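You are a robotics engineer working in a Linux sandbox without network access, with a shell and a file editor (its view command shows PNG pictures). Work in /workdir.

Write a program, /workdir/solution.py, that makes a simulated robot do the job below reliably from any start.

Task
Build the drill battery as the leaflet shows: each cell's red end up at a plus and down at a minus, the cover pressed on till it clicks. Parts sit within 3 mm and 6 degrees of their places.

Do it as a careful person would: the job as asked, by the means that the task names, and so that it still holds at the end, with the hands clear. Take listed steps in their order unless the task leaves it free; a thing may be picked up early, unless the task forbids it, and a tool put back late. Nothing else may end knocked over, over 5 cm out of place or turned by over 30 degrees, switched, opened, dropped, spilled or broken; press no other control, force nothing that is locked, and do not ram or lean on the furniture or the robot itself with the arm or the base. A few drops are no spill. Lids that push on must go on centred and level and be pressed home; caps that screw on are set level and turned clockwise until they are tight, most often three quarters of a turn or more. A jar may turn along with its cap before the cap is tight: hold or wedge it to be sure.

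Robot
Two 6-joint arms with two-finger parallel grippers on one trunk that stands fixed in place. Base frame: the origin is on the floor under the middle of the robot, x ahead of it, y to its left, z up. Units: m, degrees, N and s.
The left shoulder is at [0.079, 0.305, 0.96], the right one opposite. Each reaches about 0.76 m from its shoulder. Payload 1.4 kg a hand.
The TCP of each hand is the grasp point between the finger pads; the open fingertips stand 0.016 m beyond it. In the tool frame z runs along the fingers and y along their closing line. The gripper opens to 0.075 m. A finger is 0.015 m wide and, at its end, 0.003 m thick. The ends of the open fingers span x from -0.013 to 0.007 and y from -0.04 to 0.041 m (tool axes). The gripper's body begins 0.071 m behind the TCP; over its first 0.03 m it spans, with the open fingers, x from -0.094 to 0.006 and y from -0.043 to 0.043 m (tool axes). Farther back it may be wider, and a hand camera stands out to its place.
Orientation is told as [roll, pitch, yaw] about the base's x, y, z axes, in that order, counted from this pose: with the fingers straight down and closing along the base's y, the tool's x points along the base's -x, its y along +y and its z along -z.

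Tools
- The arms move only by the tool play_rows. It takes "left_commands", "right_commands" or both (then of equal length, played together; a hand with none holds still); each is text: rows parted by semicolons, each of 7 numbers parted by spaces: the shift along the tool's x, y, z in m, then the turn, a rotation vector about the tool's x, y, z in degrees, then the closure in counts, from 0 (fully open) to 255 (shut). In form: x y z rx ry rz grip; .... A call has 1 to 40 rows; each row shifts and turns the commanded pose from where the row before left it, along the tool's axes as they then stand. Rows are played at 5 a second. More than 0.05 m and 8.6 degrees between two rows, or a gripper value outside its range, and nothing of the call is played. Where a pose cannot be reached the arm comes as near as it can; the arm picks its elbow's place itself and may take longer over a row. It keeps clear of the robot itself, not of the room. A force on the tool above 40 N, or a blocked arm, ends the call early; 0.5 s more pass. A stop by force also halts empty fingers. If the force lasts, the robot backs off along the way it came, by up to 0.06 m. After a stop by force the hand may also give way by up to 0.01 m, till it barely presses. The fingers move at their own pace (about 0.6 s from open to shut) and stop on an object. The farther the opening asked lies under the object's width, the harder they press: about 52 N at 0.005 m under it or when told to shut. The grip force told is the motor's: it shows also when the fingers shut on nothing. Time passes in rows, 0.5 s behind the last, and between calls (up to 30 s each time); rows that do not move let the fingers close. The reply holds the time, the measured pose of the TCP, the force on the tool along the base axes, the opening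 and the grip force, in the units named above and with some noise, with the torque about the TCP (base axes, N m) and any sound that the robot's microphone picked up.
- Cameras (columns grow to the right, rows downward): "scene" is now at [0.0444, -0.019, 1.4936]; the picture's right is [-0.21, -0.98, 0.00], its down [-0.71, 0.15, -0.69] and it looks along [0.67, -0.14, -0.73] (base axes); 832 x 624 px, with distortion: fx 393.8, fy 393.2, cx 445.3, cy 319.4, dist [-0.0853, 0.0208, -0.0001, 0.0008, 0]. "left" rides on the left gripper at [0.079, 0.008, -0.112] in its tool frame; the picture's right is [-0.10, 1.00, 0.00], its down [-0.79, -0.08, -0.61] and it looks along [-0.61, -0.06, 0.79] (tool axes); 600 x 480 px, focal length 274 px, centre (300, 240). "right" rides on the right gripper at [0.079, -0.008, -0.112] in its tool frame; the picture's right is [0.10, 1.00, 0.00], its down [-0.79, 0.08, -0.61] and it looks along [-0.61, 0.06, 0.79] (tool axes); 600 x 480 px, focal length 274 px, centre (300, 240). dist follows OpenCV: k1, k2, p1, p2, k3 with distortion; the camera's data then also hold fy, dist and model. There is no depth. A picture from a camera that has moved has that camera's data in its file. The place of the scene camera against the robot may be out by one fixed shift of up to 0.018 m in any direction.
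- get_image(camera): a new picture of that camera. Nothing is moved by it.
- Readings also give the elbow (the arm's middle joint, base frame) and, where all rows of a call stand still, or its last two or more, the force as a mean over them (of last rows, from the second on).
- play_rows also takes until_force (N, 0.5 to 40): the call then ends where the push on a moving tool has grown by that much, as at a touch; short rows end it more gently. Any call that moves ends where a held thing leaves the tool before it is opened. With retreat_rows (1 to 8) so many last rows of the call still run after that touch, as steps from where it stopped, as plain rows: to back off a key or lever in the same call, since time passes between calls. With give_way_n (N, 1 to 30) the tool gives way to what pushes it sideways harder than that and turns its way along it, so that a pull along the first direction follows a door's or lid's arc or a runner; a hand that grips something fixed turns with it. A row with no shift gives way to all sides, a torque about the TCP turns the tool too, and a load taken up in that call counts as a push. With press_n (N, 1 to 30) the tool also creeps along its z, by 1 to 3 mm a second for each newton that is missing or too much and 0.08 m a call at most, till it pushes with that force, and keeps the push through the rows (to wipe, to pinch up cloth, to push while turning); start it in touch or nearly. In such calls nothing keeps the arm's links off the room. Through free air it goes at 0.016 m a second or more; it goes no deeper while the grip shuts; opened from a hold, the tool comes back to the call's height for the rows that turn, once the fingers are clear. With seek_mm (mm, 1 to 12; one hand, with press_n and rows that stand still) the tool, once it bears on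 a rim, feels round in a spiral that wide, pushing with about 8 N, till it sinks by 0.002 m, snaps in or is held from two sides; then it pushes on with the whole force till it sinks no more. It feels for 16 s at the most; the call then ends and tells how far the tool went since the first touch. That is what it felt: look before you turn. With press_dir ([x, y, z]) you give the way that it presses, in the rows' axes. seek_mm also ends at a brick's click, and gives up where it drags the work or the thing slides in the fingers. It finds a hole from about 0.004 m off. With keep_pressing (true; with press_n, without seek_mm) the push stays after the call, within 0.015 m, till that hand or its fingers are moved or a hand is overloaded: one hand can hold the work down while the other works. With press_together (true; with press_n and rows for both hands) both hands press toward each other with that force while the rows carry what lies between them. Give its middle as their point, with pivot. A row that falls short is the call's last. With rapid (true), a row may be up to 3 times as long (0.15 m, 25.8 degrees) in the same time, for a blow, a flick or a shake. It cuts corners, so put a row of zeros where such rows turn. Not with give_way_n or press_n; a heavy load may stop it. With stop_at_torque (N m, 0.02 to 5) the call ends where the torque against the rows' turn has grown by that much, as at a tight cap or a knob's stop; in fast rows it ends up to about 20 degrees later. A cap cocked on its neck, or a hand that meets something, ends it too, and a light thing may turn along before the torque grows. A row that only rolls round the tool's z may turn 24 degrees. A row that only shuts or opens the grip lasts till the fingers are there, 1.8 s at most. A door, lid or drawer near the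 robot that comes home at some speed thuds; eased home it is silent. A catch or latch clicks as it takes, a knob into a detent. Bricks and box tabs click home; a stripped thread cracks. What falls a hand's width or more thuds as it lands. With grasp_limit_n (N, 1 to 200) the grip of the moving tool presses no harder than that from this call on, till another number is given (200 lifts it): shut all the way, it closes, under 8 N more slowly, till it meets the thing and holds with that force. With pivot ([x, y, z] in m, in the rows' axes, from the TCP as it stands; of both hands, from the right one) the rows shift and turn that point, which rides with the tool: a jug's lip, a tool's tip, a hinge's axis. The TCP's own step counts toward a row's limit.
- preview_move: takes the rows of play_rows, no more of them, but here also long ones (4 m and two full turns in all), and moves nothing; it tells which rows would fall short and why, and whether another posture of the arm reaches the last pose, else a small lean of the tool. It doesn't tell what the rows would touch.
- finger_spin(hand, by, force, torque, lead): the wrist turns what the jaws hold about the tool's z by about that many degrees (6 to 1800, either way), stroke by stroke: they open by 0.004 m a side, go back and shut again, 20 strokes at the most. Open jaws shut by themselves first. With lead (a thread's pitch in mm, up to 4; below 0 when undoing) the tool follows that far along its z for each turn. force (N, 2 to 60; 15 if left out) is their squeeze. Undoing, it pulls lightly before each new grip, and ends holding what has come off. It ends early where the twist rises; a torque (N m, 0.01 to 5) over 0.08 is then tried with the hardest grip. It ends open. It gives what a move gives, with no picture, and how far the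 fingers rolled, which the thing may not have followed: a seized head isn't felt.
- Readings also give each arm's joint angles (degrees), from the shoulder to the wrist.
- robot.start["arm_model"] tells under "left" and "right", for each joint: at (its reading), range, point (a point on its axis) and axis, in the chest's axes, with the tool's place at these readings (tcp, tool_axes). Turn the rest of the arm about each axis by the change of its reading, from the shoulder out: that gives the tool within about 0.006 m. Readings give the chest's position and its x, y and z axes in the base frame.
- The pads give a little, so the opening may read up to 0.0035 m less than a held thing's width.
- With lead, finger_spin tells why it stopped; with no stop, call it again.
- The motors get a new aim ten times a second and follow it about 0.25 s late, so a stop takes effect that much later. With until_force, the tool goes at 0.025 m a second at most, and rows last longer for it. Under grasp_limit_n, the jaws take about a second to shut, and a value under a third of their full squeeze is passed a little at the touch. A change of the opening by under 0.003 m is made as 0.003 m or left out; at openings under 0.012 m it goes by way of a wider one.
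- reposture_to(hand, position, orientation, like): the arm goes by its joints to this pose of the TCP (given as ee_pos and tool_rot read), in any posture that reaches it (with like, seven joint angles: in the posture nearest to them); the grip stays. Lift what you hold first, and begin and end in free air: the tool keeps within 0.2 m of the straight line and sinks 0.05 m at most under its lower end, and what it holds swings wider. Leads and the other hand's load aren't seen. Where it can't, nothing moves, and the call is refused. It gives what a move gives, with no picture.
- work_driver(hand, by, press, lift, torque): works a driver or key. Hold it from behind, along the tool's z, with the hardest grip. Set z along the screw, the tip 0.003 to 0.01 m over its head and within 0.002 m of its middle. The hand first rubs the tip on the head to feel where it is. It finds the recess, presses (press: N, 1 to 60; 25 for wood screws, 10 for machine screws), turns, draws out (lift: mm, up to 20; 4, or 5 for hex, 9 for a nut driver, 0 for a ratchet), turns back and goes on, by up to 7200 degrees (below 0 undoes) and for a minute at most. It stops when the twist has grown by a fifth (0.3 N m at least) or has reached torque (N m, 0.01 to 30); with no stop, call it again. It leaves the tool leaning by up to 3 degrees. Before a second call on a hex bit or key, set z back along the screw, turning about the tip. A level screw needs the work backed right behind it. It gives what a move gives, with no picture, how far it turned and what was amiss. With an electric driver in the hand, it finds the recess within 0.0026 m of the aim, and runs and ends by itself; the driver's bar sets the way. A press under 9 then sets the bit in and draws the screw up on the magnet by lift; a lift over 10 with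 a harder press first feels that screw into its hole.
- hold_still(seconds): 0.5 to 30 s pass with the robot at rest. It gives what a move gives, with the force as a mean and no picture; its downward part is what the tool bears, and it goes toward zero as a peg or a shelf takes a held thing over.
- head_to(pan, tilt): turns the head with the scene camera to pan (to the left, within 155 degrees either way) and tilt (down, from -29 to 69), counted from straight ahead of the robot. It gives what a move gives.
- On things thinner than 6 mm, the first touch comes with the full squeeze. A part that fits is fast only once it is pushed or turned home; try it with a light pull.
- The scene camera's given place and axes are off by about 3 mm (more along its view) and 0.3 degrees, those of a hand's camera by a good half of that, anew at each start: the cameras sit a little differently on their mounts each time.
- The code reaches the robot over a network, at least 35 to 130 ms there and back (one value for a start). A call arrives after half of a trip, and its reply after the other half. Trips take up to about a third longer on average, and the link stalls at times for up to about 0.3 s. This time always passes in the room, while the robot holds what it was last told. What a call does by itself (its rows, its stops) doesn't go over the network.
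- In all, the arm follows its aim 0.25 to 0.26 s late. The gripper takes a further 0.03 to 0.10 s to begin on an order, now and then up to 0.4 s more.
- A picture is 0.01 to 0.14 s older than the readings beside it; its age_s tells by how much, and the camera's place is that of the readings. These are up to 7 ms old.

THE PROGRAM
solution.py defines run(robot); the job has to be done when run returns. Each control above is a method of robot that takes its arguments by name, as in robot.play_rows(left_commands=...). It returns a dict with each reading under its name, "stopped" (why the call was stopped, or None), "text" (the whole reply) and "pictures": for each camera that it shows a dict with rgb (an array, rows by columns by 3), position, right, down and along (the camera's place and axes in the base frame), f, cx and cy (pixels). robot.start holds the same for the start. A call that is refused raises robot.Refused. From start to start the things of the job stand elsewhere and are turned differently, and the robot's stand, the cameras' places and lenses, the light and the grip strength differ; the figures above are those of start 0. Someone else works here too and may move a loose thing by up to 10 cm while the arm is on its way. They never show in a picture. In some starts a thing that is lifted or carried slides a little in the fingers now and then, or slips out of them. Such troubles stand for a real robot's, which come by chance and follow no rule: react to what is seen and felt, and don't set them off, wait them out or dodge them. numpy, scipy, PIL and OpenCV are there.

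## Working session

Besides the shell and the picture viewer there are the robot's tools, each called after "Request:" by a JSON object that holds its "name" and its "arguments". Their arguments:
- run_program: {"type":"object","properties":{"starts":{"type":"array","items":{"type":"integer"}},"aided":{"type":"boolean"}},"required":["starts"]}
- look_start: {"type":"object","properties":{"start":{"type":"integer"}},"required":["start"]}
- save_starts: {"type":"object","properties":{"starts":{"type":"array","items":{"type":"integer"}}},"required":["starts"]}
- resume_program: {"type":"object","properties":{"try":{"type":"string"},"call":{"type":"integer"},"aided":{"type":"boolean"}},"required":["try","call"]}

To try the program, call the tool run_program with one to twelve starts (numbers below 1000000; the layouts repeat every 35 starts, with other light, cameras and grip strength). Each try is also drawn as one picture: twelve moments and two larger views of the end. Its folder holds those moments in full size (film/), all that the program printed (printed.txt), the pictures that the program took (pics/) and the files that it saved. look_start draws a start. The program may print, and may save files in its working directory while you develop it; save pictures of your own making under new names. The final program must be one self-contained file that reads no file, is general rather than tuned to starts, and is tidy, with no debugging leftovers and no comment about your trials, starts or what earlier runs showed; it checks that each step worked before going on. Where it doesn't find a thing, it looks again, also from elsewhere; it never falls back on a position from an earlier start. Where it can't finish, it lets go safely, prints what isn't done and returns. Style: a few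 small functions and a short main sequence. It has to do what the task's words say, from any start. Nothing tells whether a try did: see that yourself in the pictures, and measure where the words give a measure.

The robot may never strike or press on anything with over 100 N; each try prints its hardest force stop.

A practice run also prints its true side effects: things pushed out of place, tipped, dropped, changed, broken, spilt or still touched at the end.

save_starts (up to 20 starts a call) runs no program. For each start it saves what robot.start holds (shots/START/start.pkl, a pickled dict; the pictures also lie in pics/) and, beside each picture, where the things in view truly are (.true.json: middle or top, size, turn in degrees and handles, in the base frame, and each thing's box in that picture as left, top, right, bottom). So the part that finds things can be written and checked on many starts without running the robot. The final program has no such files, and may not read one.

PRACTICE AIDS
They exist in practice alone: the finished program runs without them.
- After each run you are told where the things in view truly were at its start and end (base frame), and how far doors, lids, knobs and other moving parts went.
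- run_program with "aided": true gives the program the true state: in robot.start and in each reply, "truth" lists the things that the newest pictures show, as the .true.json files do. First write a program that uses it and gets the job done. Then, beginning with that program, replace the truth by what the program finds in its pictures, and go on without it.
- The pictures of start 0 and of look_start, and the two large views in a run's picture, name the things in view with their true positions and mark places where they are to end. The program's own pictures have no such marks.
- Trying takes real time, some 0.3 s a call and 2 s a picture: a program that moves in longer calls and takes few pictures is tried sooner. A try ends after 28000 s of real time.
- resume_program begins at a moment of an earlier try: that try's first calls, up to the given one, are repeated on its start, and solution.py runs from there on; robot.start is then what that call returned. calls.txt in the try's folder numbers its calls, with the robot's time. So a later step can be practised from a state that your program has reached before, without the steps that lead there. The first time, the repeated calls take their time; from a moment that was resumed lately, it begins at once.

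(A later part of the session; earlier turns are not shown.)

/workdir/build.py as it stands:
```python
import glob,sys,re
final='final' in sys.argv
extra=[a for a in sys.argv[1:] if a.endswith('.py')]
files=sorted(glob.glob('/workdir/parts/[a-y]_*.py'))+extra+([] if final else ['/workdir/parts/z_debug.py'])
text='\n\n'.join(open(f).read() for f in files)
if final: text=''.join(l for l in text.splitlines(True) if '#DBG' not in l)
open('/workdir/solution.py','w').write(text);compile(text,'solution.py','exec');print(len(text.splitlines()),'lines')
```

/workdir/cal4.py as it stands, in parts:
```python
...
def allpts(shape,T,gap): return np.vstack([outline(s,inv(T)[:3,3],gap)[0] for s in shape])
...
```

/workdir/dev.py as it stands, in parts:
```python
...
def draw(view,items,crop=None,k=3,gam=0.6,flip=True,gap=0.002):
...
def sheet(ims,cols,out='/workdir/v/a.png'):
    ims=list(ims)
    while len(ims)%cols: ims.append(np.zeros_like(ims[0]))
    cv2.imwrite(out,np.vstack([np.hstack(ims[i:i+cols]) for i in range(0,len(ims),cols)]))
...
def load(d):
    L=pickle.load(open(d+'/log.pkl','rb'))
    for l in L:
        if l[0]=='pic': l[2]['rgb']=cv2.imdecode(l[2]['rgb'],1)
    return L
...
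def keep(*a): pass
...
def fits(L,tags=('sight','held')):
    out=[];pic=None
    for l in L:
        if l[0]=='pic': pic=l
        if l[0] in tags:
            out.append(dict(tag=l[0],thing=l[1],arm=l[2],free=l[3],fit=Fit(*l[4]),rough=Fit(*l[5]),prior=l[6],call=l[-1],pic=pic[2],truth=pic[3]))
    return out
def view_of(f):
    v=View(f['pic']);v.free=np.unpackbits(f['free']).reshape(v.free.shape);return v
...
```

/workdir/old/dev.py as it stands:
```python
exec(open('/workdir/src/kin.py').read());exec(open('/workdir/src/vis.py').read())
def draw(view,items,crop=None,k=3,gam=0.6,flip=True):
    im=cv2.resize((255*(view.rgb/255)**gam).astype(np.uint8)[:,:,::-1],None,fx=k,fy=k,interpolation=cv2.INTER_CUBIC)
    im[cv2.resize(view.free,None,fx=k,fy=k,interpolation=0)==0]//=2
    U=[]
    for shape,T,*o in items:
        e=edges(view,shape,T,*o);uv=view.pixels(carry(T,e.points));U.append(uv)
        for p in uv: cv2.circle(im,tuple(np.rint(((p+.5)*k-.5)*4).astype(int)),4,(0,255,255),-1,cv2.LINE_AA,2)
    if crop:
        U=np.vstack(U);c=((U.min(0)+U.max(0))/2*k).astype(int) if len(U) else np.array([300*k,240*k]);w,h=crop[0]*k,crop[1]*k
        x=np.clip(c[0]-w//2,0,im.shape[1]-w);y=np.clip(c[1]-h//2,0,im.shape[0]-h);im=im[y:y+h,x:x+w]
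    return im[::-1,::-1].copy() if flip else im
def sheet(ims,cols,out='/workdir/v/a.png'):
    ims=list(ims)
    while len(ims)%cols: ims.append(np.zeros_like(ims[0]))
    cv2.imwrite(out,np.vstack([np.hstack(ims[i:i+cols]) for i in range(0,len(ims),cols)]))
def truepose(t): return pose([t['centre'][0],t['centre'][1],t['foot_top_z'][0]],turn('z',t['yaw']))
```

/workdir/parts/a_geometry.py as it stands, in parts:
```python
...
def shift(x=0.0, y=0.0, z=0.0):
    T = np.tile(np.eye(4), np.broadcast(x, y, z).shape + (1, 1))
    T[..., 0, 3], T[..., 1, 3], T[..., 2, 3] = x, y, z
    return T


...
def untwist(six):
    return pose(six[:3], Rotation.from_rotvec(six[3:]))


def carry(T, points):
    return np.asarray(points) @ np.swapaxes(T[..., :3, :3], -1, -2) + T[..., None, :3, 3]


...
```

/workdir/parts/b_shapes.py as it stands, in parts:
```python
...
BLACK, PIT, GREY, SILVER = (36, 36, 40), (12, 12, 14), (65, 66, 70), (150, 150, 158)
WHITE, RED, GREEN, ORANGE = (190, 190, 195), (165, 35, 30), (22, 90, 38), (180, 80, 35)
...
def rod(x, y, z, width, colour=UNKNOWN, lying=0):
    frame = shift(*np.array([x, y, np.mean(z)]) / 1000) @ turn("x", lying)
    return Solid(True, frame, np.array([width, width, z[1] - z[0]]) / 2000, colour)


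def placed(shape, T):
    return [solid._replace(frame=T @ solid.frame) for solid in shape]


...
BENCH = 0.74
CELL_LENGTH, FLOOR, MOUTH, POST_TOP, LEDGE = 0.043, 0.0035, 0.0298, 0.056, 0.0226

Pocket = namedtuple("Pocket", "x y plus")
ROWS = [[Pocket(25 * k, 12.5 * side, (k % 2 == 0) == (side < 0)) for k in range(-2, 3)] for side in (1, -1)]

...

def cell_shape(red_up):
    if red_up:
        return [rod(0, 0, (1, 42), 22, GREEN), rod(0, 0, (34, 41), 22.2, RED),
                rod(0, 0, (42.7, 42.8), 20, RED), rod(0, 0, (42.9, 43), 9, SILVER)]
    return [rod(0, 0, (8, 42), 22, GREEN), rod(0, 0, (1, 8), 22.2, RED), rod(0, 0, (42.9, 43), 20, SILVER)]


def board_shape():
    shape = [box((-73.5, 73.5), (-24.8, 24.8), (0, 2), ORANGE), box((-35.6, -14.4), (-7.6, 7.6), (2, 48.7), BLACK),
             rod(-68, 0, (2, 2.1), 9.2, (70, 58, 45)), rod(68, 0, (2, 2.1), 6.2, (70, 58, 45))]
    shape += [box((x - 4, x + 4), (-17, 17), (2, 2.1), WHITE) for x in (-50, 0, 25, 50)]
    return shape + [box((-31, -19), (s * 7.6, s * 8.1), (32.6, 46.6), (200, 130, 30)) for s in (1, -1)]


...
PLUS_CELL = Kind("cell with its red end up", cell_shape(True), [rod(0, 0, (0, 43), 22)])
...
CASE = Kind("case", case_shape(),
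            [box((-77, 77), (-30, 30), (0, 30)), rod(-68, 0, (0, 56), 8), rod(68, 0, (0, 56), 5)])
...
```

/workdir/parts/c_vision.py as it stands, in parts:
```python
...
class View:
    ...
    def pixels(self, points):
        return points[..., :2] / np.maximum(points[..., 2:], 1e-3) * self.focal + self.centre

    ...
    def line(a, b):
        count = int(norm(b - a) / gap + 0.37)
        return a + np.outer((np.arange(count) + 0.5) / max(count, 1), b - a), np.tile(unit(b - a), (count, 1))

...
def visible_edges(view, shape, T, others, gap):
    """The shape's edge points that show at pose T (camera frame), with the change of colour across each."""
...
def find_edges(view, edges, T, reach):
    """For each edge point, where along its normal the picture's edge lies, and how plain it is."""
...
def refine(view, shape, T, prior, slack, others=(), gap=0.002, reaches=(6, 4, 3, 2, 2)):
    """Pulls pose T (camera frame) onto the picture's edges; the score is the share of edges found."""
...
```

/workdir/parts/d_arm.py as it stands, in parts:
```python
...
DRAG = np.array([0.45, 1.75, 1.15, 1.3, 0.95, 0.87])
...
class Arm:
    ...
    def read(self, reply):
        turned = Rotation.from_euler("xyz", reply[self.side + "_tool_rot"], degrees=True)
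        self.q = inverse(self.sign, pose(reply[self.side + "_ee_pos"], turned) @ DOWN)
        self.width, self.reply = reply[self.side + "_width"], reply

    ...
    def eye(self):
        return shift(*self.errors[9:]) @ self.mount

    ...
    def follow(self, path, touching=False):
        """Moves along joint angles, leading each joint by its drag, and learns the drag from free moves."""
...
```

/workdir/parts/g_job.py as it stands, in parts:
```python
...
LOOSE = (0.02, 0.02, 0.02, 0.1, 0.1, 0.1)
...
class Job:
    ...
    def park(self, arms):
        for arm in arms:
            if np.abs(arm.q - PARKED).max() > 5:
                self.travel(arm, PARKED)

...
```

```bash
cd /workdir && python - <<'E'
import json,glob
for k in range(20):
    T=json.load(open(glob.glob(f'shots/{k}/pics/*scene*.true.json')[0]))
    T=T if isinstance(T,list) else [v for v in T.values() if isinstance(v,list) and v and isinstance(v[0],dict)][0]
    print(k,[(t['name'][-5:],t['centre'][:2],t['yaw']) for t in T if t['name'] in('battery case','link board','battery cover')])
E
cat > cal6.py <<'E'
from cal4 import *
import cal4
def plus(d): return [rod(0,0,(1,d['e']),d['D'],GREEN),rod(0,0,(d['b0'],d['b1']),d['bd'],RED),rod(0,0,(d['t']-.1,d['t']),d['td'],RED),rod(0,0,(d['kt']-.1,d['kt']),d['kd'],SILVER)]
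def minus(d): return [rod(0,0,(8,d['me']),d['D'],GREEN),rod(0,0,(d['mt']-.1,d['mt']),d['md'],SILVER)]
D=dict(D=22,e=41.9,b0=34,b1=41,bd=22.2,t=42.7,td=20,kt=43,kd=9,me=42,mt=43,md=20,p=25,py=12.5)
L=load('runs/011_start8');F=[f for f in fits(L) if f['thing']['kind']=='case' and f['tag']=='sight' and f['fit'].score>.5 and len(f['thing']['parts'])>=2][::2]
print(len(F))
def calib(d,F,keys,gap=0.002):
    def fn(d,f):
        return CASE.shape+[s for k,T in f['thing']['parts'] for s in placed((plus if k==PLUS_CELL.name else minus)(d),shift(T[0,3]*d['p']/25,T[1,3]*d['py']/12.5,FLOOR))]
    for it in range(4):
        A=np.zeros((len(keys),len(keys)));b=np.zeros(len(keys));S=[]
        for f in F:
            v=view_of(f);T=f['fit'].pose;sh=fn(d,f);T,sc=f['fit']=refine(v,sh,T,T,LOOSE,(),gap,(3,2));S.append(sc)
            e=visible_edges(v,sh,T,(),gap);goal,n,plain=find_edges(v,e,T,2)
            P=allpts(sh,T,gap);idx=np.array([np.argmin(norm(P-p,axis=1)) for p in e.points])
            miss=lambda T,P:((goal-v.pixels(carry(T,P)))*n).sum(1)
            r=miss(T,e.points);w=plain**2/(1+(r/[1.5,1,.7,.7][it])**2)**2
            J=np.stack([(r-miss(T@untwist(x*1e-5),e.points))/1e-5 for x in np.eye(6)],1)
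            K=np.stack([(r-miss(T,allpts(fn({**d,k:d[k]+1e-7},f),T,gap)[idx]))/1e-7 for k in keys],1)
            K=K-J@np.linalg.solve(J.T*w@J,J.T*w@K)
            A+=K.T*w@K;b+=K.T@(w*r)
        x=np.linalg.solve(A+np.eye(len(keys))*.5,b)
        for k,dx in zip(keys,x):d[k]+=dx
        print(round(np.mean(S),3),{k:round(float(d[k]),2) for k in keys})
    print(np.sqrt(np.diag(inv(A+np.eye(len(keys))*.01))).round(2))
    return fn
fn=calib(D,F,list(D))
sheet([draw(view_of(f),[(fn(D,f),f['fit'].pose)],(260,200),3) for f in F[3::4][:4]],2)
E
time python cal6.py
```

```text
0 [(' case', [0.506, -0.1], 85.0), ('board', [0.425, 0.192], 65.0), ('cover', [0.451, -0.348], 85.0)]
1 [(' case', [0.46, -0.039], -61.0), ('board', [0.364, 0.25], 68.0), ('cover', [0.375, -0.269], 65.0)]
2 [(' case', [0.536, 0.049], -137.0), ('board', [0.373, 0.088], 99.0), ('cover', [0.373, -0.137], 120.0)]
3 [(' case', [0.584, -0.016], 111.0), ('board', [0.427, 0.064], 80.0), ('cover', [0.42, -0.153], -95.0)]
4 [(' case', [0.431, -0.091], -26.0), ('board', [0.354, 0.186], 109.0), ('cover', [0.374, -0.28], -96.0)]
5 [(' case', [0.399, -0.048], -69.0), ('board', [0.265, 0.15], 120.0), ('cover', [0.299, -0.314], -79.0)]
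6 [(' case', [0.404, -0.006], 71.0), ('board', [0.37, 0.203], -77.0), ('cover', [0.393, -0.242], -90.0)]
7 [(' case', [0.491, 0.067], -70.0), ('board', [0.33, 0.172], 111.0), ('cover', [0.318, -0.158], -81.0)]
8 [(' case', [0.447, -0.089], -128.0), ('board', [0.365, 0.084], -81.0), ('cover', [0.373, -0.357], -93.0)]
9 [(' case', [0.508, 0.038], 50.0), ('board', [0.373, 0.295], 94.0), ('cover', [0.362, -0.102], -90.0)]
10 [(' case', [0.492, 0.082], 6.0), ('board', [0.421, 0.223], -86.0), ('cover', [0.412, -0.081], -97.0)]
11 [(' case', [0.573, -0.105], -177.0), ('board', [0.427, 0.22], -95.0), ('cover', [0.406, -0.147], 99.0)]
12 [(' case', [0.446, -0.071], -13.0), ('board', [0.381, 0.157], -78.0), ('cover', [0.355, -0.233], 90.0)]
13 [(' case', [0.538, 0.068], -112.0), ('board', [0.382, 0.185], 69.0), ('cover', [0.361, -0.067], 76.0)]
14 [(' case', [0.433, -0.066], -118.0), ('board', [0.283, -0.146], -75.0), ('cover', [0.274, -0.349], -93.0)]
15 [(' case', [0.409, 0.051], 124.0), ('board', [0.254, 0.098], -86.0), ('cover', [0.287, -0.139], -78.0)]
16 [(' case', [0.517, 0.071], 102.0), ('board', [0.365, 0.152], -74.0), ('cover', [0.384, -0.178], -84.0)]
17 [(' case', [0.537, 0.024], -164.0), ('board', [0.421, 0.245], 77.0), ('cover', [0.418, -0.164], -99.0)]
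18 [(' case', [0.384, -0.053], -85.0), ('board', [0.256, 0.268], 92.0), ('cover', [0.271, -0.092], 111.0)]
19 [(' case', [0.541, -0.089], 78.0), ('board', [0.379, -0.021], 71.0), ('cover', [0.367, -0.328], -95.0)]
23
0.534 {'D': 22.28, 'e': 42.16, 'b0': 35.23, 'b1': 42.2, 'bd': 22.74, 't': 43.36, 'td': 19.78, 'kt': 43.39, 'kd': 8.22, 'me': 42.07, 'mt': 43.39, 'md': 19.7, 'p': 24.94, 'py': 12.29}
0.554 {'D': 22.37, 'e': 41.99, 'b0': 35.23, 'b1': 42.03, 'bd': 22.61, 't': 43.44, 'td': 19.89, 'kt': 43.46, 'kd': 8.09, 'me': 42.08, 'mt': 43.52, 'md': 19.54, 'p': 24.94, 'py': 12.28}
0.554 {'D': 22.4, 'e': 41.69, 'b0': 35.27, 'b1': 41.77, 'bd': 22.66, 't': 43.53, 'td': 19.67, 'kt': 43.48, 'kd': 8.04, 'me': 42.08, 'mt': 43.57, 'md': 19.47, 'p': 24.94, 'py': 12.28}
0.555 {'D': 22.4, 'e': 41.45, 'b0': 35.31, 'b1': 41.5, 'bd': 22.72, 't': 43.57, 'td': 19.63, 'kt': 43.48, 'kd': 8.04, 'me': 42.1, 'mt': 43.6, 'md': 19.45, 'p': 24.94, 'py': 12.27}
[ 0.12  0.19  0.12  0.17  0.18  0.2   0.42 10.   10.    0.13  0.06  0.09  0.02  0.04]
real	0m39.063s
user	0m39.150s
sys	0m0.224s
```

View /workdir/v/a.png

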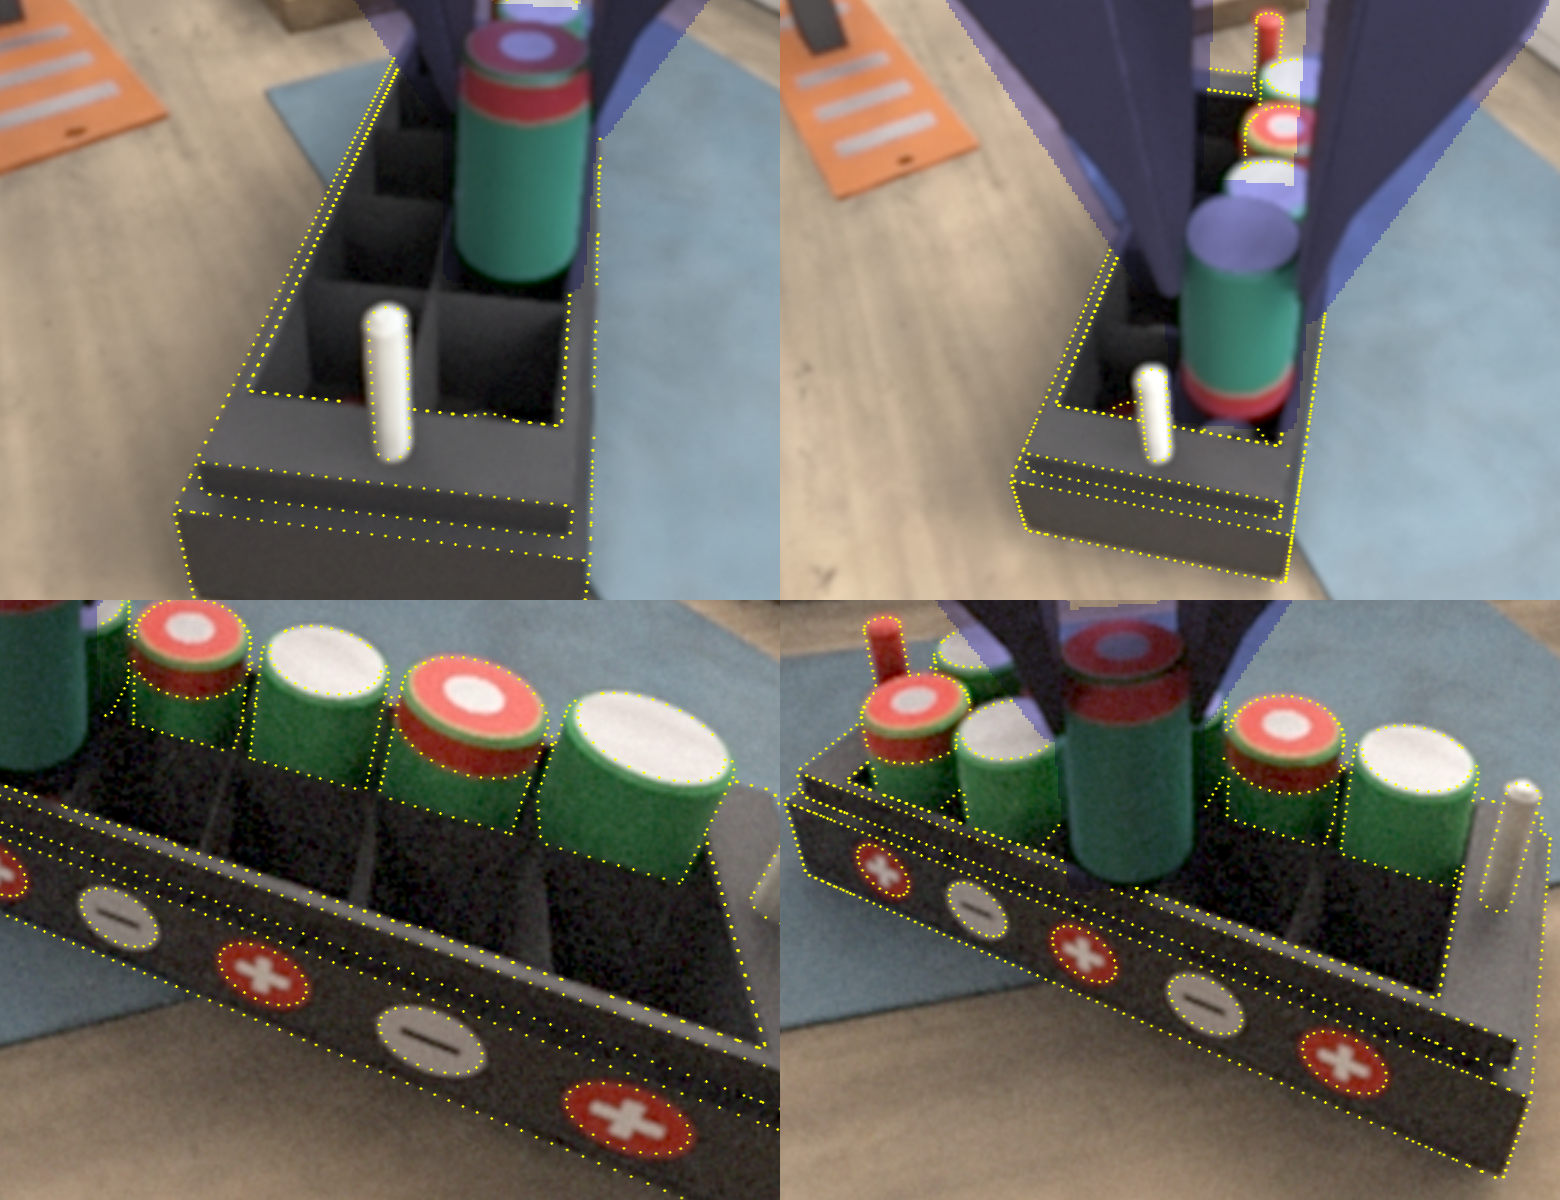

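```bash
cd /workdir && python - <<'E'
s=open('parts/b_shapes.py').read()
a=s.index('def cell_shape');b=s.index('def board_shape')
s=s[:a]+'''def cell_shape(red_up):
    if red_up:
        return [rod(0, 0, (1, 41.4), 22.3, GREEN), rod(0, 0, (34.8, 41), 22.6, RED),
                rod(0, 0, (42.8, 42.9), 19.7, RED), rod(0, 0, (42.9, 43), 8, SILVER)]
    return [rod(0, 0, (8.2, 41.6), 22.3, GREEN), rod(0, 0, (1.5, 8.2), 22.6, RED), rod(0, 0, (42.9, 43), 19.6, SILVER)]


'''+s[b:]
s=s.replace("0.043, 0.0035, 0.0298","0.043, 0.004, 0.0298").replace("12.5 * side","12.4 * side")
open('parts/b_shapes.py','w').write(s)
E
cat > t11.py <<'E'
from dev import *
R=[]
for d in sys.argv[1:]:
  L=load(d);last={};prevexc={}
  for i,l in enumerate(L):
    if l[0]=='play':
        play=l
        nxt=L[i+1] if i+1<len(L) else None
        if nxt and nxt[0]=='follow':
            _,side,drag,start,goal,way,slid,c=nxt;q=play[2]
            pw,pe=last.get(side,(np.zeros(6),np.zeros(6)))
            for j in range(6): R.append((side=='left',j,way[j],pw[j],goal[j]-start[j],q[j]-goal[j],pe[j],drag[j],play[3][j]-q[j],q[1],c))
            last[side]=(way,q-goal)
        else: last.pop(play[1],None)
R=np.array(R)
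for j in range(6):
    r=R[R[:,1]==j];print('J',j+1,'drag',r[r[:,0]==0][-1,7].round(2),r[r[:,0]==1][-1,7].round(2))
    h=r[r[:,2]==0];print('   hold n=%d rms %.2f'%(len(h),np.sqrt((h[:,5]**2).mean())),end='')
    for lo,hi in((0,.5),(.5,1.2),(1.2,4),(4,12),(12,200)):
        m=r[(r[:,2]!=0)&(abs(r[:,4])>=lo)&(abs(r[:,4])<hi)]
        if len(m): o=m[:,5]*m[:,2];print(' | <%g n=%d over %.2f sd %.2f'%(hi,len(m),o.mean(),o.std()),end='')
    print()
    m=r[(r[:,2]!=0)&(abs(r[:,4])>.5)]
    for nm,k in(('same',m[:,2]==m[:,3]),('rev',m[:,2]==-m[:,3]),('up',m[:,2]>0),('dn',m[:,2]<0)):
        print('   ',nm,'n=%d over %.2f sd %.2f'%(k.sum(),(m[k,5]*m[k,2]).mean(),m[k,5].std()),'corr prev %.2f'%np.corrcoef(m[k,5],m[k,6])[0,1],end='')
    print()
E
python t11.py runs/011_start8; sed -n '/^16 /,/^32 /p' runs/011_start8/calls.txt | tr '\n' ';'
```

```text
J 1 drag 0.4 0.36
   hold n=113 rms 0.10 | <0.5 n=23 over 0.07 sd 0.12 | <1.2 n=5 over -0.06 sd 0.10 | <12 n=2 over -0.07 sd 0.04 | <200 n=30 over -0.00 sd 0.22
    same n=7 over -0.07 sd 0.09 corr prev 0.91    rev n=7 over -0.15 sd 0.23 corr prev 0.80    up n=20 over -0.07 sd 0.20 corr prev 0.57    dn n=17 over 0.06 sd 0.19 corr prev 0.38
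J 2 drag 1.63 1.62
   hold n=41 rms 0.16 | <0.5 n=27 over -0.23 sd 0.29 | <1.2 n=15 over -0.16 sd 0.24 | <4 n=49 over -0.38 sd 0.64 | <12 n=17 over -0.06 sd 0.46 | <200 n=24 over 0.12 sd 0.50
    same n=49 over -0.25 sd 0.63 corr prev 0.78    rev n=26 over -0.03 sd 0.42 corr prev -0.47    up n=66 over -0.19 sd 0.57 corr prev 0.51    dn n=39 over -0.17 sd 0.59 corr prev 0.22
J 3 drag 1.0 0.99
   hold n=68 rms 0.17 | <0.5 n=8 over 0.43 sd 0.74 | <1.2 n=8 over -0.03 sd 0.55 | <4 n=33 over -0.17 sd 0.49 | <12 n=32 over 0.00 sd 0.57 | <200 n=24 over 0.15 sd 0.47
    same n=37 over 0.01 sd 0.48 corr prev -0.29    rev n=26 over 0.13 sd 0.48 corr prev 0.21    up n=60 over 0.03 sd 0.50 corr prev -0.06    dn n=37 over -0.11 sd 0.57 corr prev -0.01
J 4 drag 1.39 1.79
   hold n=54 rms 0.14 | <0.5 n=5 over -0.47 sd 0.13 | <1.2 n=15 over -0.32 sd 0.82 | <4 n=22 over -0.09 sd 0.37 | <12 n=57 over -0.14 sd 0.43 | <200 n=20 over 0.05 sd 0.38
    same n=49 over -0.20 sd 0.48 corr prev 0.32    rev n=28 over 0.10 sd 0.58 corr prev -0.00    up n=48 over -0.23 sd 0.58 corr prev 0.32    dn n=66 over -0.04 sd 0.40 corr prev -0.14
J 5 drag 1.07 0.97
   hold n=78 rms 0.10 | <0.5 n=28 over 0.03 sd 0.37 | <1.2 n=33 over -0.10 sd 0.33 | <4 n=11 over -0.18 sd 0.29 | <12 n=10 over 0.05 sd 0.41 | <200 n=13 over -0.19 sd 0.52
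    same n=19 over -0.11 sd 0.39 corr prev 0.71    rev n=12 over -0.10 sd 0.24 corr prev 0.11    up n=35 over -0.18 sd 0.29 corr prev 0.06    dn n=32 over -0.04 sd 0.47 corr prev 0.41
J 6 drag 0.87 0.94
   hold n=43 rms 0.09 | <0.5 n=26 over 0.00 sd 0.19 | <1.2 n=29 over -0.02 sd 0.23 | <4 n=45 over -0.06 sd 0.37 | <12 n=6 over -0.08 sd 0.19 | <200 n=24 over 0.08 sd 0.18
    same n=34 over 0.02 sd 0.36 corr prev 0.32    rev n=38 over -0.09 sd 0.26 corr prev -0.38    up n=53 over -0.06 sd 0.23 corr prev -0.20    dn n=51 over 0.03 sd 0.34 corr prev 0.05
16 39.4 s play_rows;17 39.5 s get_image;18 41.2 s play_rows;19 42.3 s play_rows;20 43.8 s play_rows;21 44.0 s get_image;22 45.2 s play_rows;23 46.3 s play_rows;24 47.3 s play_rows;25 48.4 s play_rows;26 49.5 s play_rows;27 50.5 s play_rows;28 50.6 s get_image;29 52.6 s play_rows;30 53.6 s play_rows;31 55.2 s play_rows;32 55.4 s get_image;
```

```bash
cd /workdir && cat > x_pulse.py <<'E'
def run(robot):
    job=Job(robot);rng=np.random.default_rng(1);arm=job.arms[1]
    job.park(job.arms)
    for q0 in ([28,43,72,51,82,-25],):
        q0=np.array(q0,float);q0[1]-=8
        arm.follow(np.linspace(arm.q,q0,14)[1:])
        for k in range(200):
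            mode=k%5
            way=np.where(np.abs(arm.q-q0)>2.5,np.sign(q0-arm.q),rng.choice([-1,1],6))*(rng.random(6)<0.8)
            a=rng.uniform(*[(0.9,2.2),(0.8,1.7),(0.7,1.5),(0.4,1.0),(0.9,2.4)][mode],6)*way
            s=arm.q.copy();p=s+a*DRAG
            arm.play([[p,s],[p,p,s],[p,p],[p]*8+[s],[p,s-0.5*way*DRAG,s]][mode])
            keep('pulse',mode,s,a,arm.q)
E
python build.py x_pulse.py
```

```text
961 lines
```

Request:
{"name": "run_program", "arguments": {"starts": [8,3], "aided": true}}

```text
start 8: the program ran to its end; ended at 299 s after 203 calls; force stops 0; side effects: none; picture: runs/012_start8/film.png
truly, at the start (base frame, m): battery case middle [0.447, -0.089, 0.771], turned -128.0 degrees; battery cell middle [0.35, 0.235, 0.761], turned -70.0 degrees; battery cell middle [0.475, 0.13, 0.765], turned 90.0 degrees; battery cell middle [0.475, 0.075, 0.765], turned 90.0 degrees; battery cell middle [0.615, 0.192, 0.761], turned -98.0 degrees; battery cell middle [0.588, 0.132, 0.761], turned -177.0 degrees; battery cell middle [0.454, -0.296, 0.765], turned 89.0 degrees; battery cell middle [0.453, -0.351, 0.765], turned 89.0 degrees; battery cell middle [0.452, -0.406, 0.765], turned 89.0 degrees; battery cell middle [0.514, -0.297, 0.765], turned 89.0 degrees; battery cell middle [0.603, -0.345, 0.761], turned -71.0 degrees; link board middle [0.365, 0.084, 0.765], turned -81.0 degrees; battery cover middle [0.373, -0.357, 0.77], turned -93.0 degrees; cell block middle [0.483, -0.351, 0.748], turned -91.0 degrees; small grindstone middle [0.44, 0.625, 0.748], turned -90.0 degrees; tool rest middle [0.54, 0.642, 0.786], turned -90.0 degrees
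truly, at the end (base frame, m): battery case middle [0.447, -0.089, 0.771], turned -128.0 degrees; battery cell middle [0.35, 0.235, 0.761], turned -70.0 degrees; battery cell middle [0.475, 0.13, 0.765], turned 90.0 degrees; battery cell middle [0.475, 0.075, 0.765], turned 90.0 degrees; battery cell middle [0.615, 0.192, 0.761], turned -98.0 degrees; battery cell middle [0.588, 0.132, 0.761], turned -177.0 degrees; battery cell middle [0.454, -0.296, 0.765], turned 89.0 degrees; battery cell middle [0.453, -0.351, 0.765], turned 89.0 degrees; battery cell middle [0.514, -0.297, 0.765], turned 89.0 degrees; battery cell middle [0.603, -0.345, 0.761], turned -71.0 degrees; link board middle [0.365, 0.084, 0.765], turned -81.0 degrees; battery cover middle [0.373, -0.357, 0.77], turned -93.0 degrees; leaflet middle [0.719, -0.071, 0.873], turned -90.0 degrees; cell block middle [0.505, 0.13, 0.748], turned -90.0 degrees; cell block middle [0.483, -0.351, 0.748], turned -91.0 degrees; small grindstone middle [0.44, 0.625, 0.748], turned -90.0 degrees

start 3: the program ran to its end; ended at 290 s after 203 calls; force stops 0; side effects: none; picture: runs/012_start3/film.png
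truly, at the start (base frame, m): battery case middle [0.584, -0.016, 0.771], turned 111.0 degrees; battery cell middle [0.483, 0.317, 0.761], turned 49.0 degrees; battery cell middle [0.514, 0.195, 0.765], turned 91.0 degrees; battery cell middle [0.515, 0.14, 0.765], turned 91.0 degrees; battery cell middle [0.742, 0.233, 0.761], turned -146.0 degrees; battery cell middle [0.642, 0.124, 0.761], turned -64.0 degrees; battery cell middle [0.494, -0.282, 0.765], turned 81.0 degrees; battery cell middle [0.388, -0.301, 0.761], turned 80.0 degrees; battery cell middle [0.477, -0.391, 0.765], turned 81.0 degrees; battery cell middle [0.545, -0.346, 0.765], turned 81.0 degrees; link board middle [0.427, 0.064, 0.765], turned 80.0 degrees; battery cover middle [0.42, -0.153, 0.77], turned -95.0 degrees; cell block middle [0.515, -0.341, 0.748], turned -99.0 degrees; small grindstone middle [0.49, 0.675, 0.748], turned -90.0 degrees; hand crank middle [0.59, 0.611, 0.79], turned 90.0 degrees; cell block middle [0.544, 0.196, 0.748], turned -89.0 degrees
truly, at the end (base frame, m): battery case middle [0.584, -0.016, 0.771], turned 111.0 degrees; battery cell middle [0.483, 0.317, 0.761], turned 49.0 degrees; battery cell middle [0.514, 0.195, 0.765], turned 91.0 degrees; battery cell middle [0.515, 0.14, 0.765], turned 91.0 degrees; battery cell middle [0.742, 0.233, 0.761], turned -146.0 degrees; battery cell middle [0.642, 0.124, 0.761], turned -64.0 degrees; battery cell middle [0.494, -0.282, 0.765], turned 81.0 degrees; battery cell middle [0.388, -0.301, 0.761], turned 80.0 degrees; battery cell middle [0.554, -0.292, 0.765], turned 81.0 degrees; battery cell middle [0.545, -0.346, 0.765], turned 81.0 degrees; link board middle [0.427, 0.064, 0.765], turned 80.0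 degrees; battery cover middle [0.42, -0.153, 0.77], turned -95.0 degrees; cell block middle [0.544, 0.196, 0.748], turned -89.0 degrees; leaflet middle [0.784, -0.065, 0.873], turned -90.0 degrees; cell block middle [0.515, -0.341, 0.748], turned -99.0 degrees; small grindstone middle [0.49, 0.675, 0.748], turned -90.0 degrees
truly, parts that move: brown mailer left front ear turns from 90 (shut) to 0 (open) degrees: -0 at the start, -0 to -0 on the way, -0 at the end
```

```bash
cd /workdir; python -c "import matplotlib" ; cat > t12.py <<'E'
from dev import *
im=np.full((5*230,6*260,3),255,np.uint8)
for d,col in zip(sys.argv[1:],((255,0,0),(0,140,0))):
  P=[l for l in load(d) if l[0]=='pulse']
  for _,mode,s,a,q,c in P:
    for j in range(6):
        x0,y0=j*260+20,mode*230+190
        for g in (0,.5,1): cv2.line(im,(x0,int(y0-g*120)),(x0+230,int(y0-g*120)),(220,220,220))
        cv2.line(im,(x0+90,y0),(x0+90,y0-170),(220,220,220))
  
for d,col in zip(sys.argv[1:],((255,0,0),(0,140,0))):
  for _,mode,s,a,q,c in [l for l in load(d) if l[0]=='pulse']:
    for j in range(6):
        x0,y0=j*260+20,mode*230+190;w=np.sign(a[j]) or 1
        cv2.circle(im,(int(x0+abs(a[j])*90),int(y0-np.clip((q-s)[j]*w,-.3,1.5)*120)),3,col,-1 if w>0 else 1)
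cv2.imwrite('v/a.png',im)
E
python t12.py runs/012_start8 runs/012_start3
```

```text
Traceback (most recent call last):
  File "<string>", line 1, in <module>
    import matplotlib
ModuleNotFoundError: No module named 'matplotlib'
```

View /workdir/v/a.png

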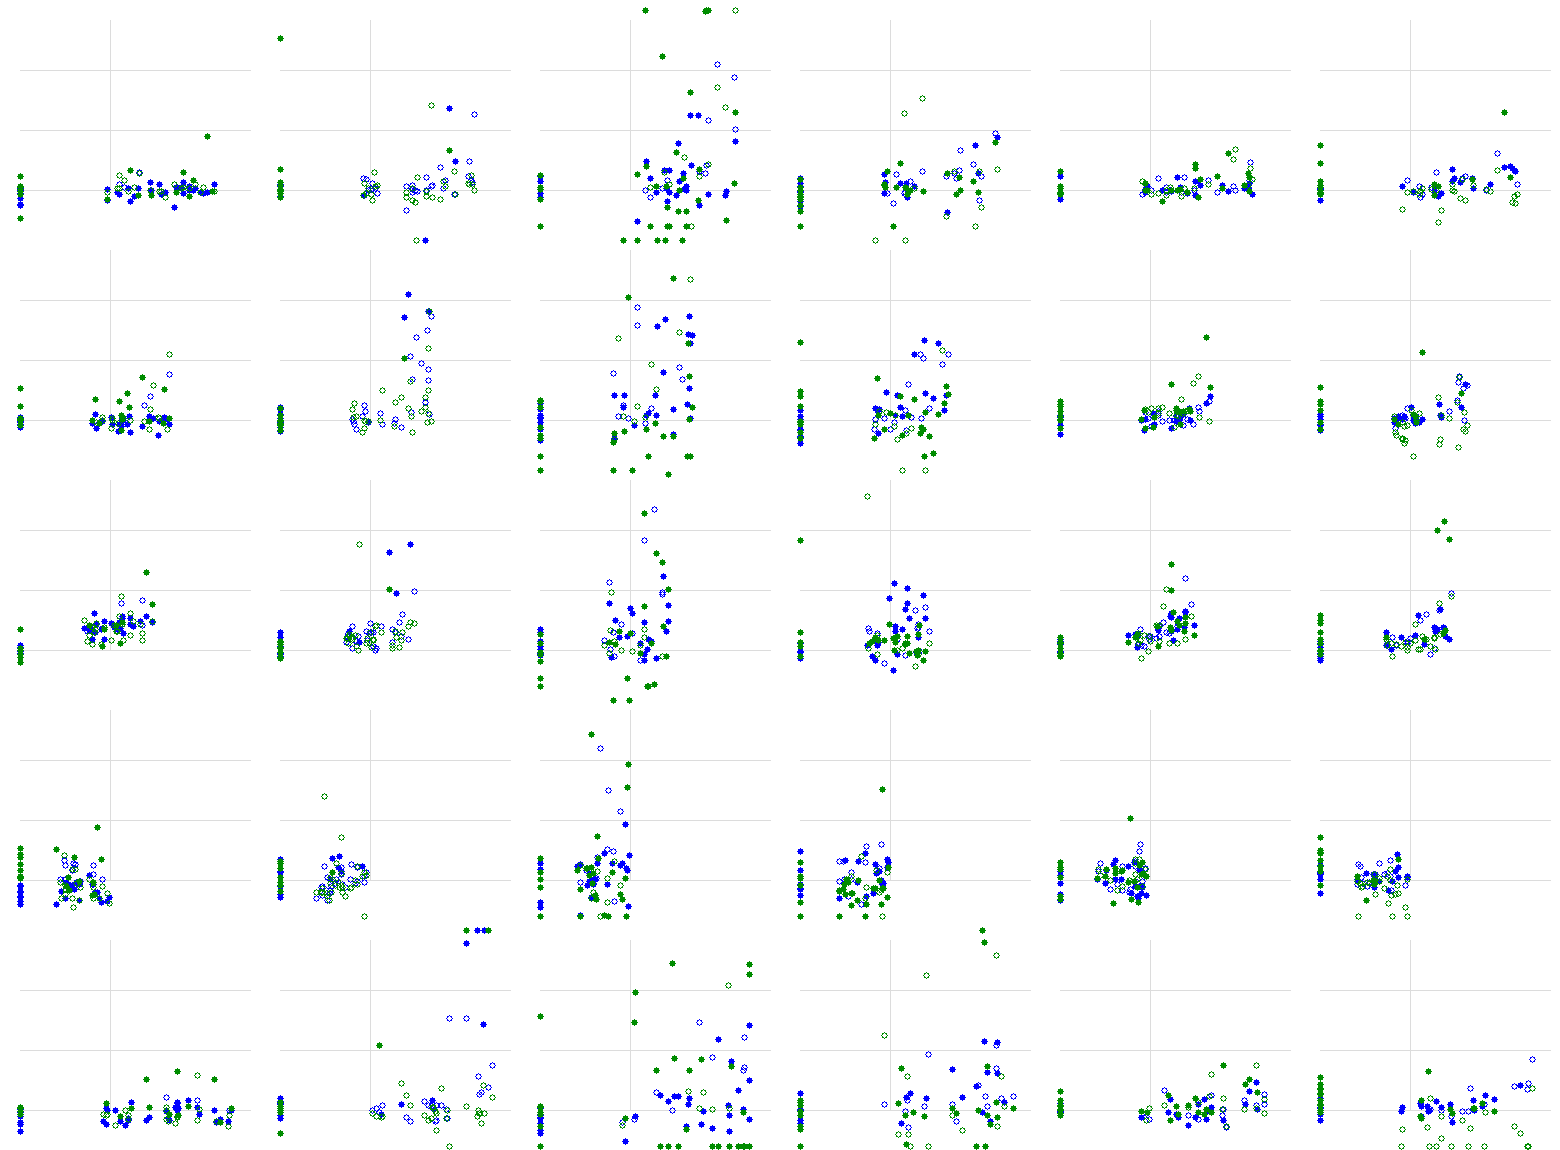

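```bash
cd /workdir && cat > x_pulse.py <<'E'
def run(robot):
    job=Job(robot);rng=np.random.default_rng(1);arm=job.arms[1]
    job.park(job.arms)
    for q0 in ([28,43,72,51,82,-25],):
        q0=np.array(q0,float);q0[1]-=12
        arm.follow(np.linspace(arm.q,q0,14)[1:],touching=True)
        for k in range(240):
            mode=k%4
            way=np.where(np.abs(arm.q-q0)>2.5,np.sign(q0-arm.q),rng.choice([-1,1],6))
            step=rng.uniform(*[(0.1,2.5),(0.5,3),(0.0,1.2),(0.0,1.2)][mode],6)*way
            if mode>1:
                used=rng.random(6)<0.6;way=np.where(used,way,0.5*np.sign(arm.aim-arm.q));step=step*used
            s=arm.q.copy();p=s+step+way*DRAG;lead=arm.aim-s;kick=np.abs(way)==1
            arm.play([[p,p],[s+way*DRAG+step*t for t in(.2,.4,.6,.8,1,1)],[p+kick*way*0.5*DRAG,p,p],[p+kick*way*1.0*DRAG,p,p]][mode])
            keep('pulse',mode,s,step,arm.q,way,lead,p)
E
python build.py x_pulse.py
```

```text
963 lines
```

Request:
{"name": "run_program", "arguments": {"starts": [8]}}

```text
start 8: the program ran to its end; ended at 348 s after 243 calls; force stops 0; side effects: none; picture: runs/013_start8/film.png
truly, at the start (base frame, m): battery case middle [0.447, -0.089, 0.771], turned -128.0 degrees; battery cell middle [0.35, 0.235, 0.761], turned -70.0 degrees; battery cell middle [0.475, 0.13, 0.765], turned 90.0 degrees; battery cell middle [0.475, 0.075, 0.765], turned 90.0 degrees; battery cell middle [0.615, 0.192, 0.761], turned -98.0 degrees; battery cell middle [0.588, 0.132, 0.761], turned -177.0 degrees; battery cell middle [0.454, -0.296, 0.765], turned 89.0 degrees; battery cell middle [0.453, -0.351, 0.765], turned 89.0 degrees; battery cell middle [0.452, -0.406, 0.765], turned 89.0 degrees; battery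 cell middle [0.514, -0.297, 0.765], turned 89.0 degrees; battery cell middle [0.603, -0.345, 0.761], turned -71.0 degrees; link board middle [0.365, 0.084, 0.765], turned -81.0 degrees; battery cover middle [0.373, -0.357, 0.77], turned -93.0 degrees; cell block middle [0.483, -0.351, 0.748], turned -91.0 degrees; small grindstone middle [0.44, 0.625, 0.748], turned -90.0 degrees; tool rest middle [0.54, 0.642, 0.786], turned -90.0 degrees
truly, at the end (base frame, m): battery case middle [0.447, -0.089, 0.771], turned -128.0 degrees; battery cell middle [0.35, 0.235, 0.761], turned -70.0 degrees; battery cell middle [0.475, 0.13, 0.765], turned 90.0 degrees; battery cell middle [0.475, 0.075, 0.765], turned 90.0 degrees; battery cell middle [0.615, 0.192, 0.761], turned -98.0 degrees; battery cell middle [0.588, 0.132, 0.761], turned -177.0 degrees; battery cell middle [0.454, -0.296, 0.765], turned 89.0 degrees; battery cell middle [0.453, -0.351, 0.765], turned 89.0 degrees; battery cell middle [0.452, -0.406, 0.765], turned 89.0 degrees; battery cell middle [0.514, -0.297, 0.765], turned 89.0 degrees; battery cell middle [0.603, -0.345, 0.761], turned -71.0 degrees; link board middle [0.365, 0.084, 0.765], turned -81.0 degrees; battery cover middle [0.373, -0.357, 0.77], turned -93.0 degrees; leaflet middle [0.719, -0.071, 0.873], turned -90.0 degrees; cell block middle [0.505, 0.13, 0.748], turned -90.0 degrees; cell block middle [0.483, -0.351, 0.748], turned -91.0 degrees
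```

```bash
cd /workdir; cat > t12.py <<'E'
from dev import *
im=np.full((4*300,6*260,3),255,np.uint8)
for mode in range(4):
    for j in range(6):
        x0,y0=j*260+20,mode*300+150
        for g in (-1,-.5,0,.5,1): cv2.line(im,(x0,int(y0-g*120)),(x0+230,int(y0-g*120)),(220,220,220))
        cv2.line(im,(x0+75*(1+(mode>1)),y0+120),(x0+75*(1+(mode>1)),y0-120),(220,220,220))
for _,mode,s,step,q,way,lead,p,c in [l for l in load(sys.argv[1]) if l[0]=='pulse']:
    for j in range(6):
        x0,y0=j*260+20,mode*300+150;w=np.sign(way[j])
        col=(255,0,0) if w*lead[j]>0 else (0,0,255)
        cv2.circle(im,(int(x0+abs(step[j])*75*(1+(mode>1))),int(y0-np.clip((q-s-step)[j]*w,-1.2,1.2)*120)),3,col,-1 if w>0 else 1)
cv2.imwrite('v/a.png',im)
E
python t12.py runs/013_start8
```

```text
(no output)
```

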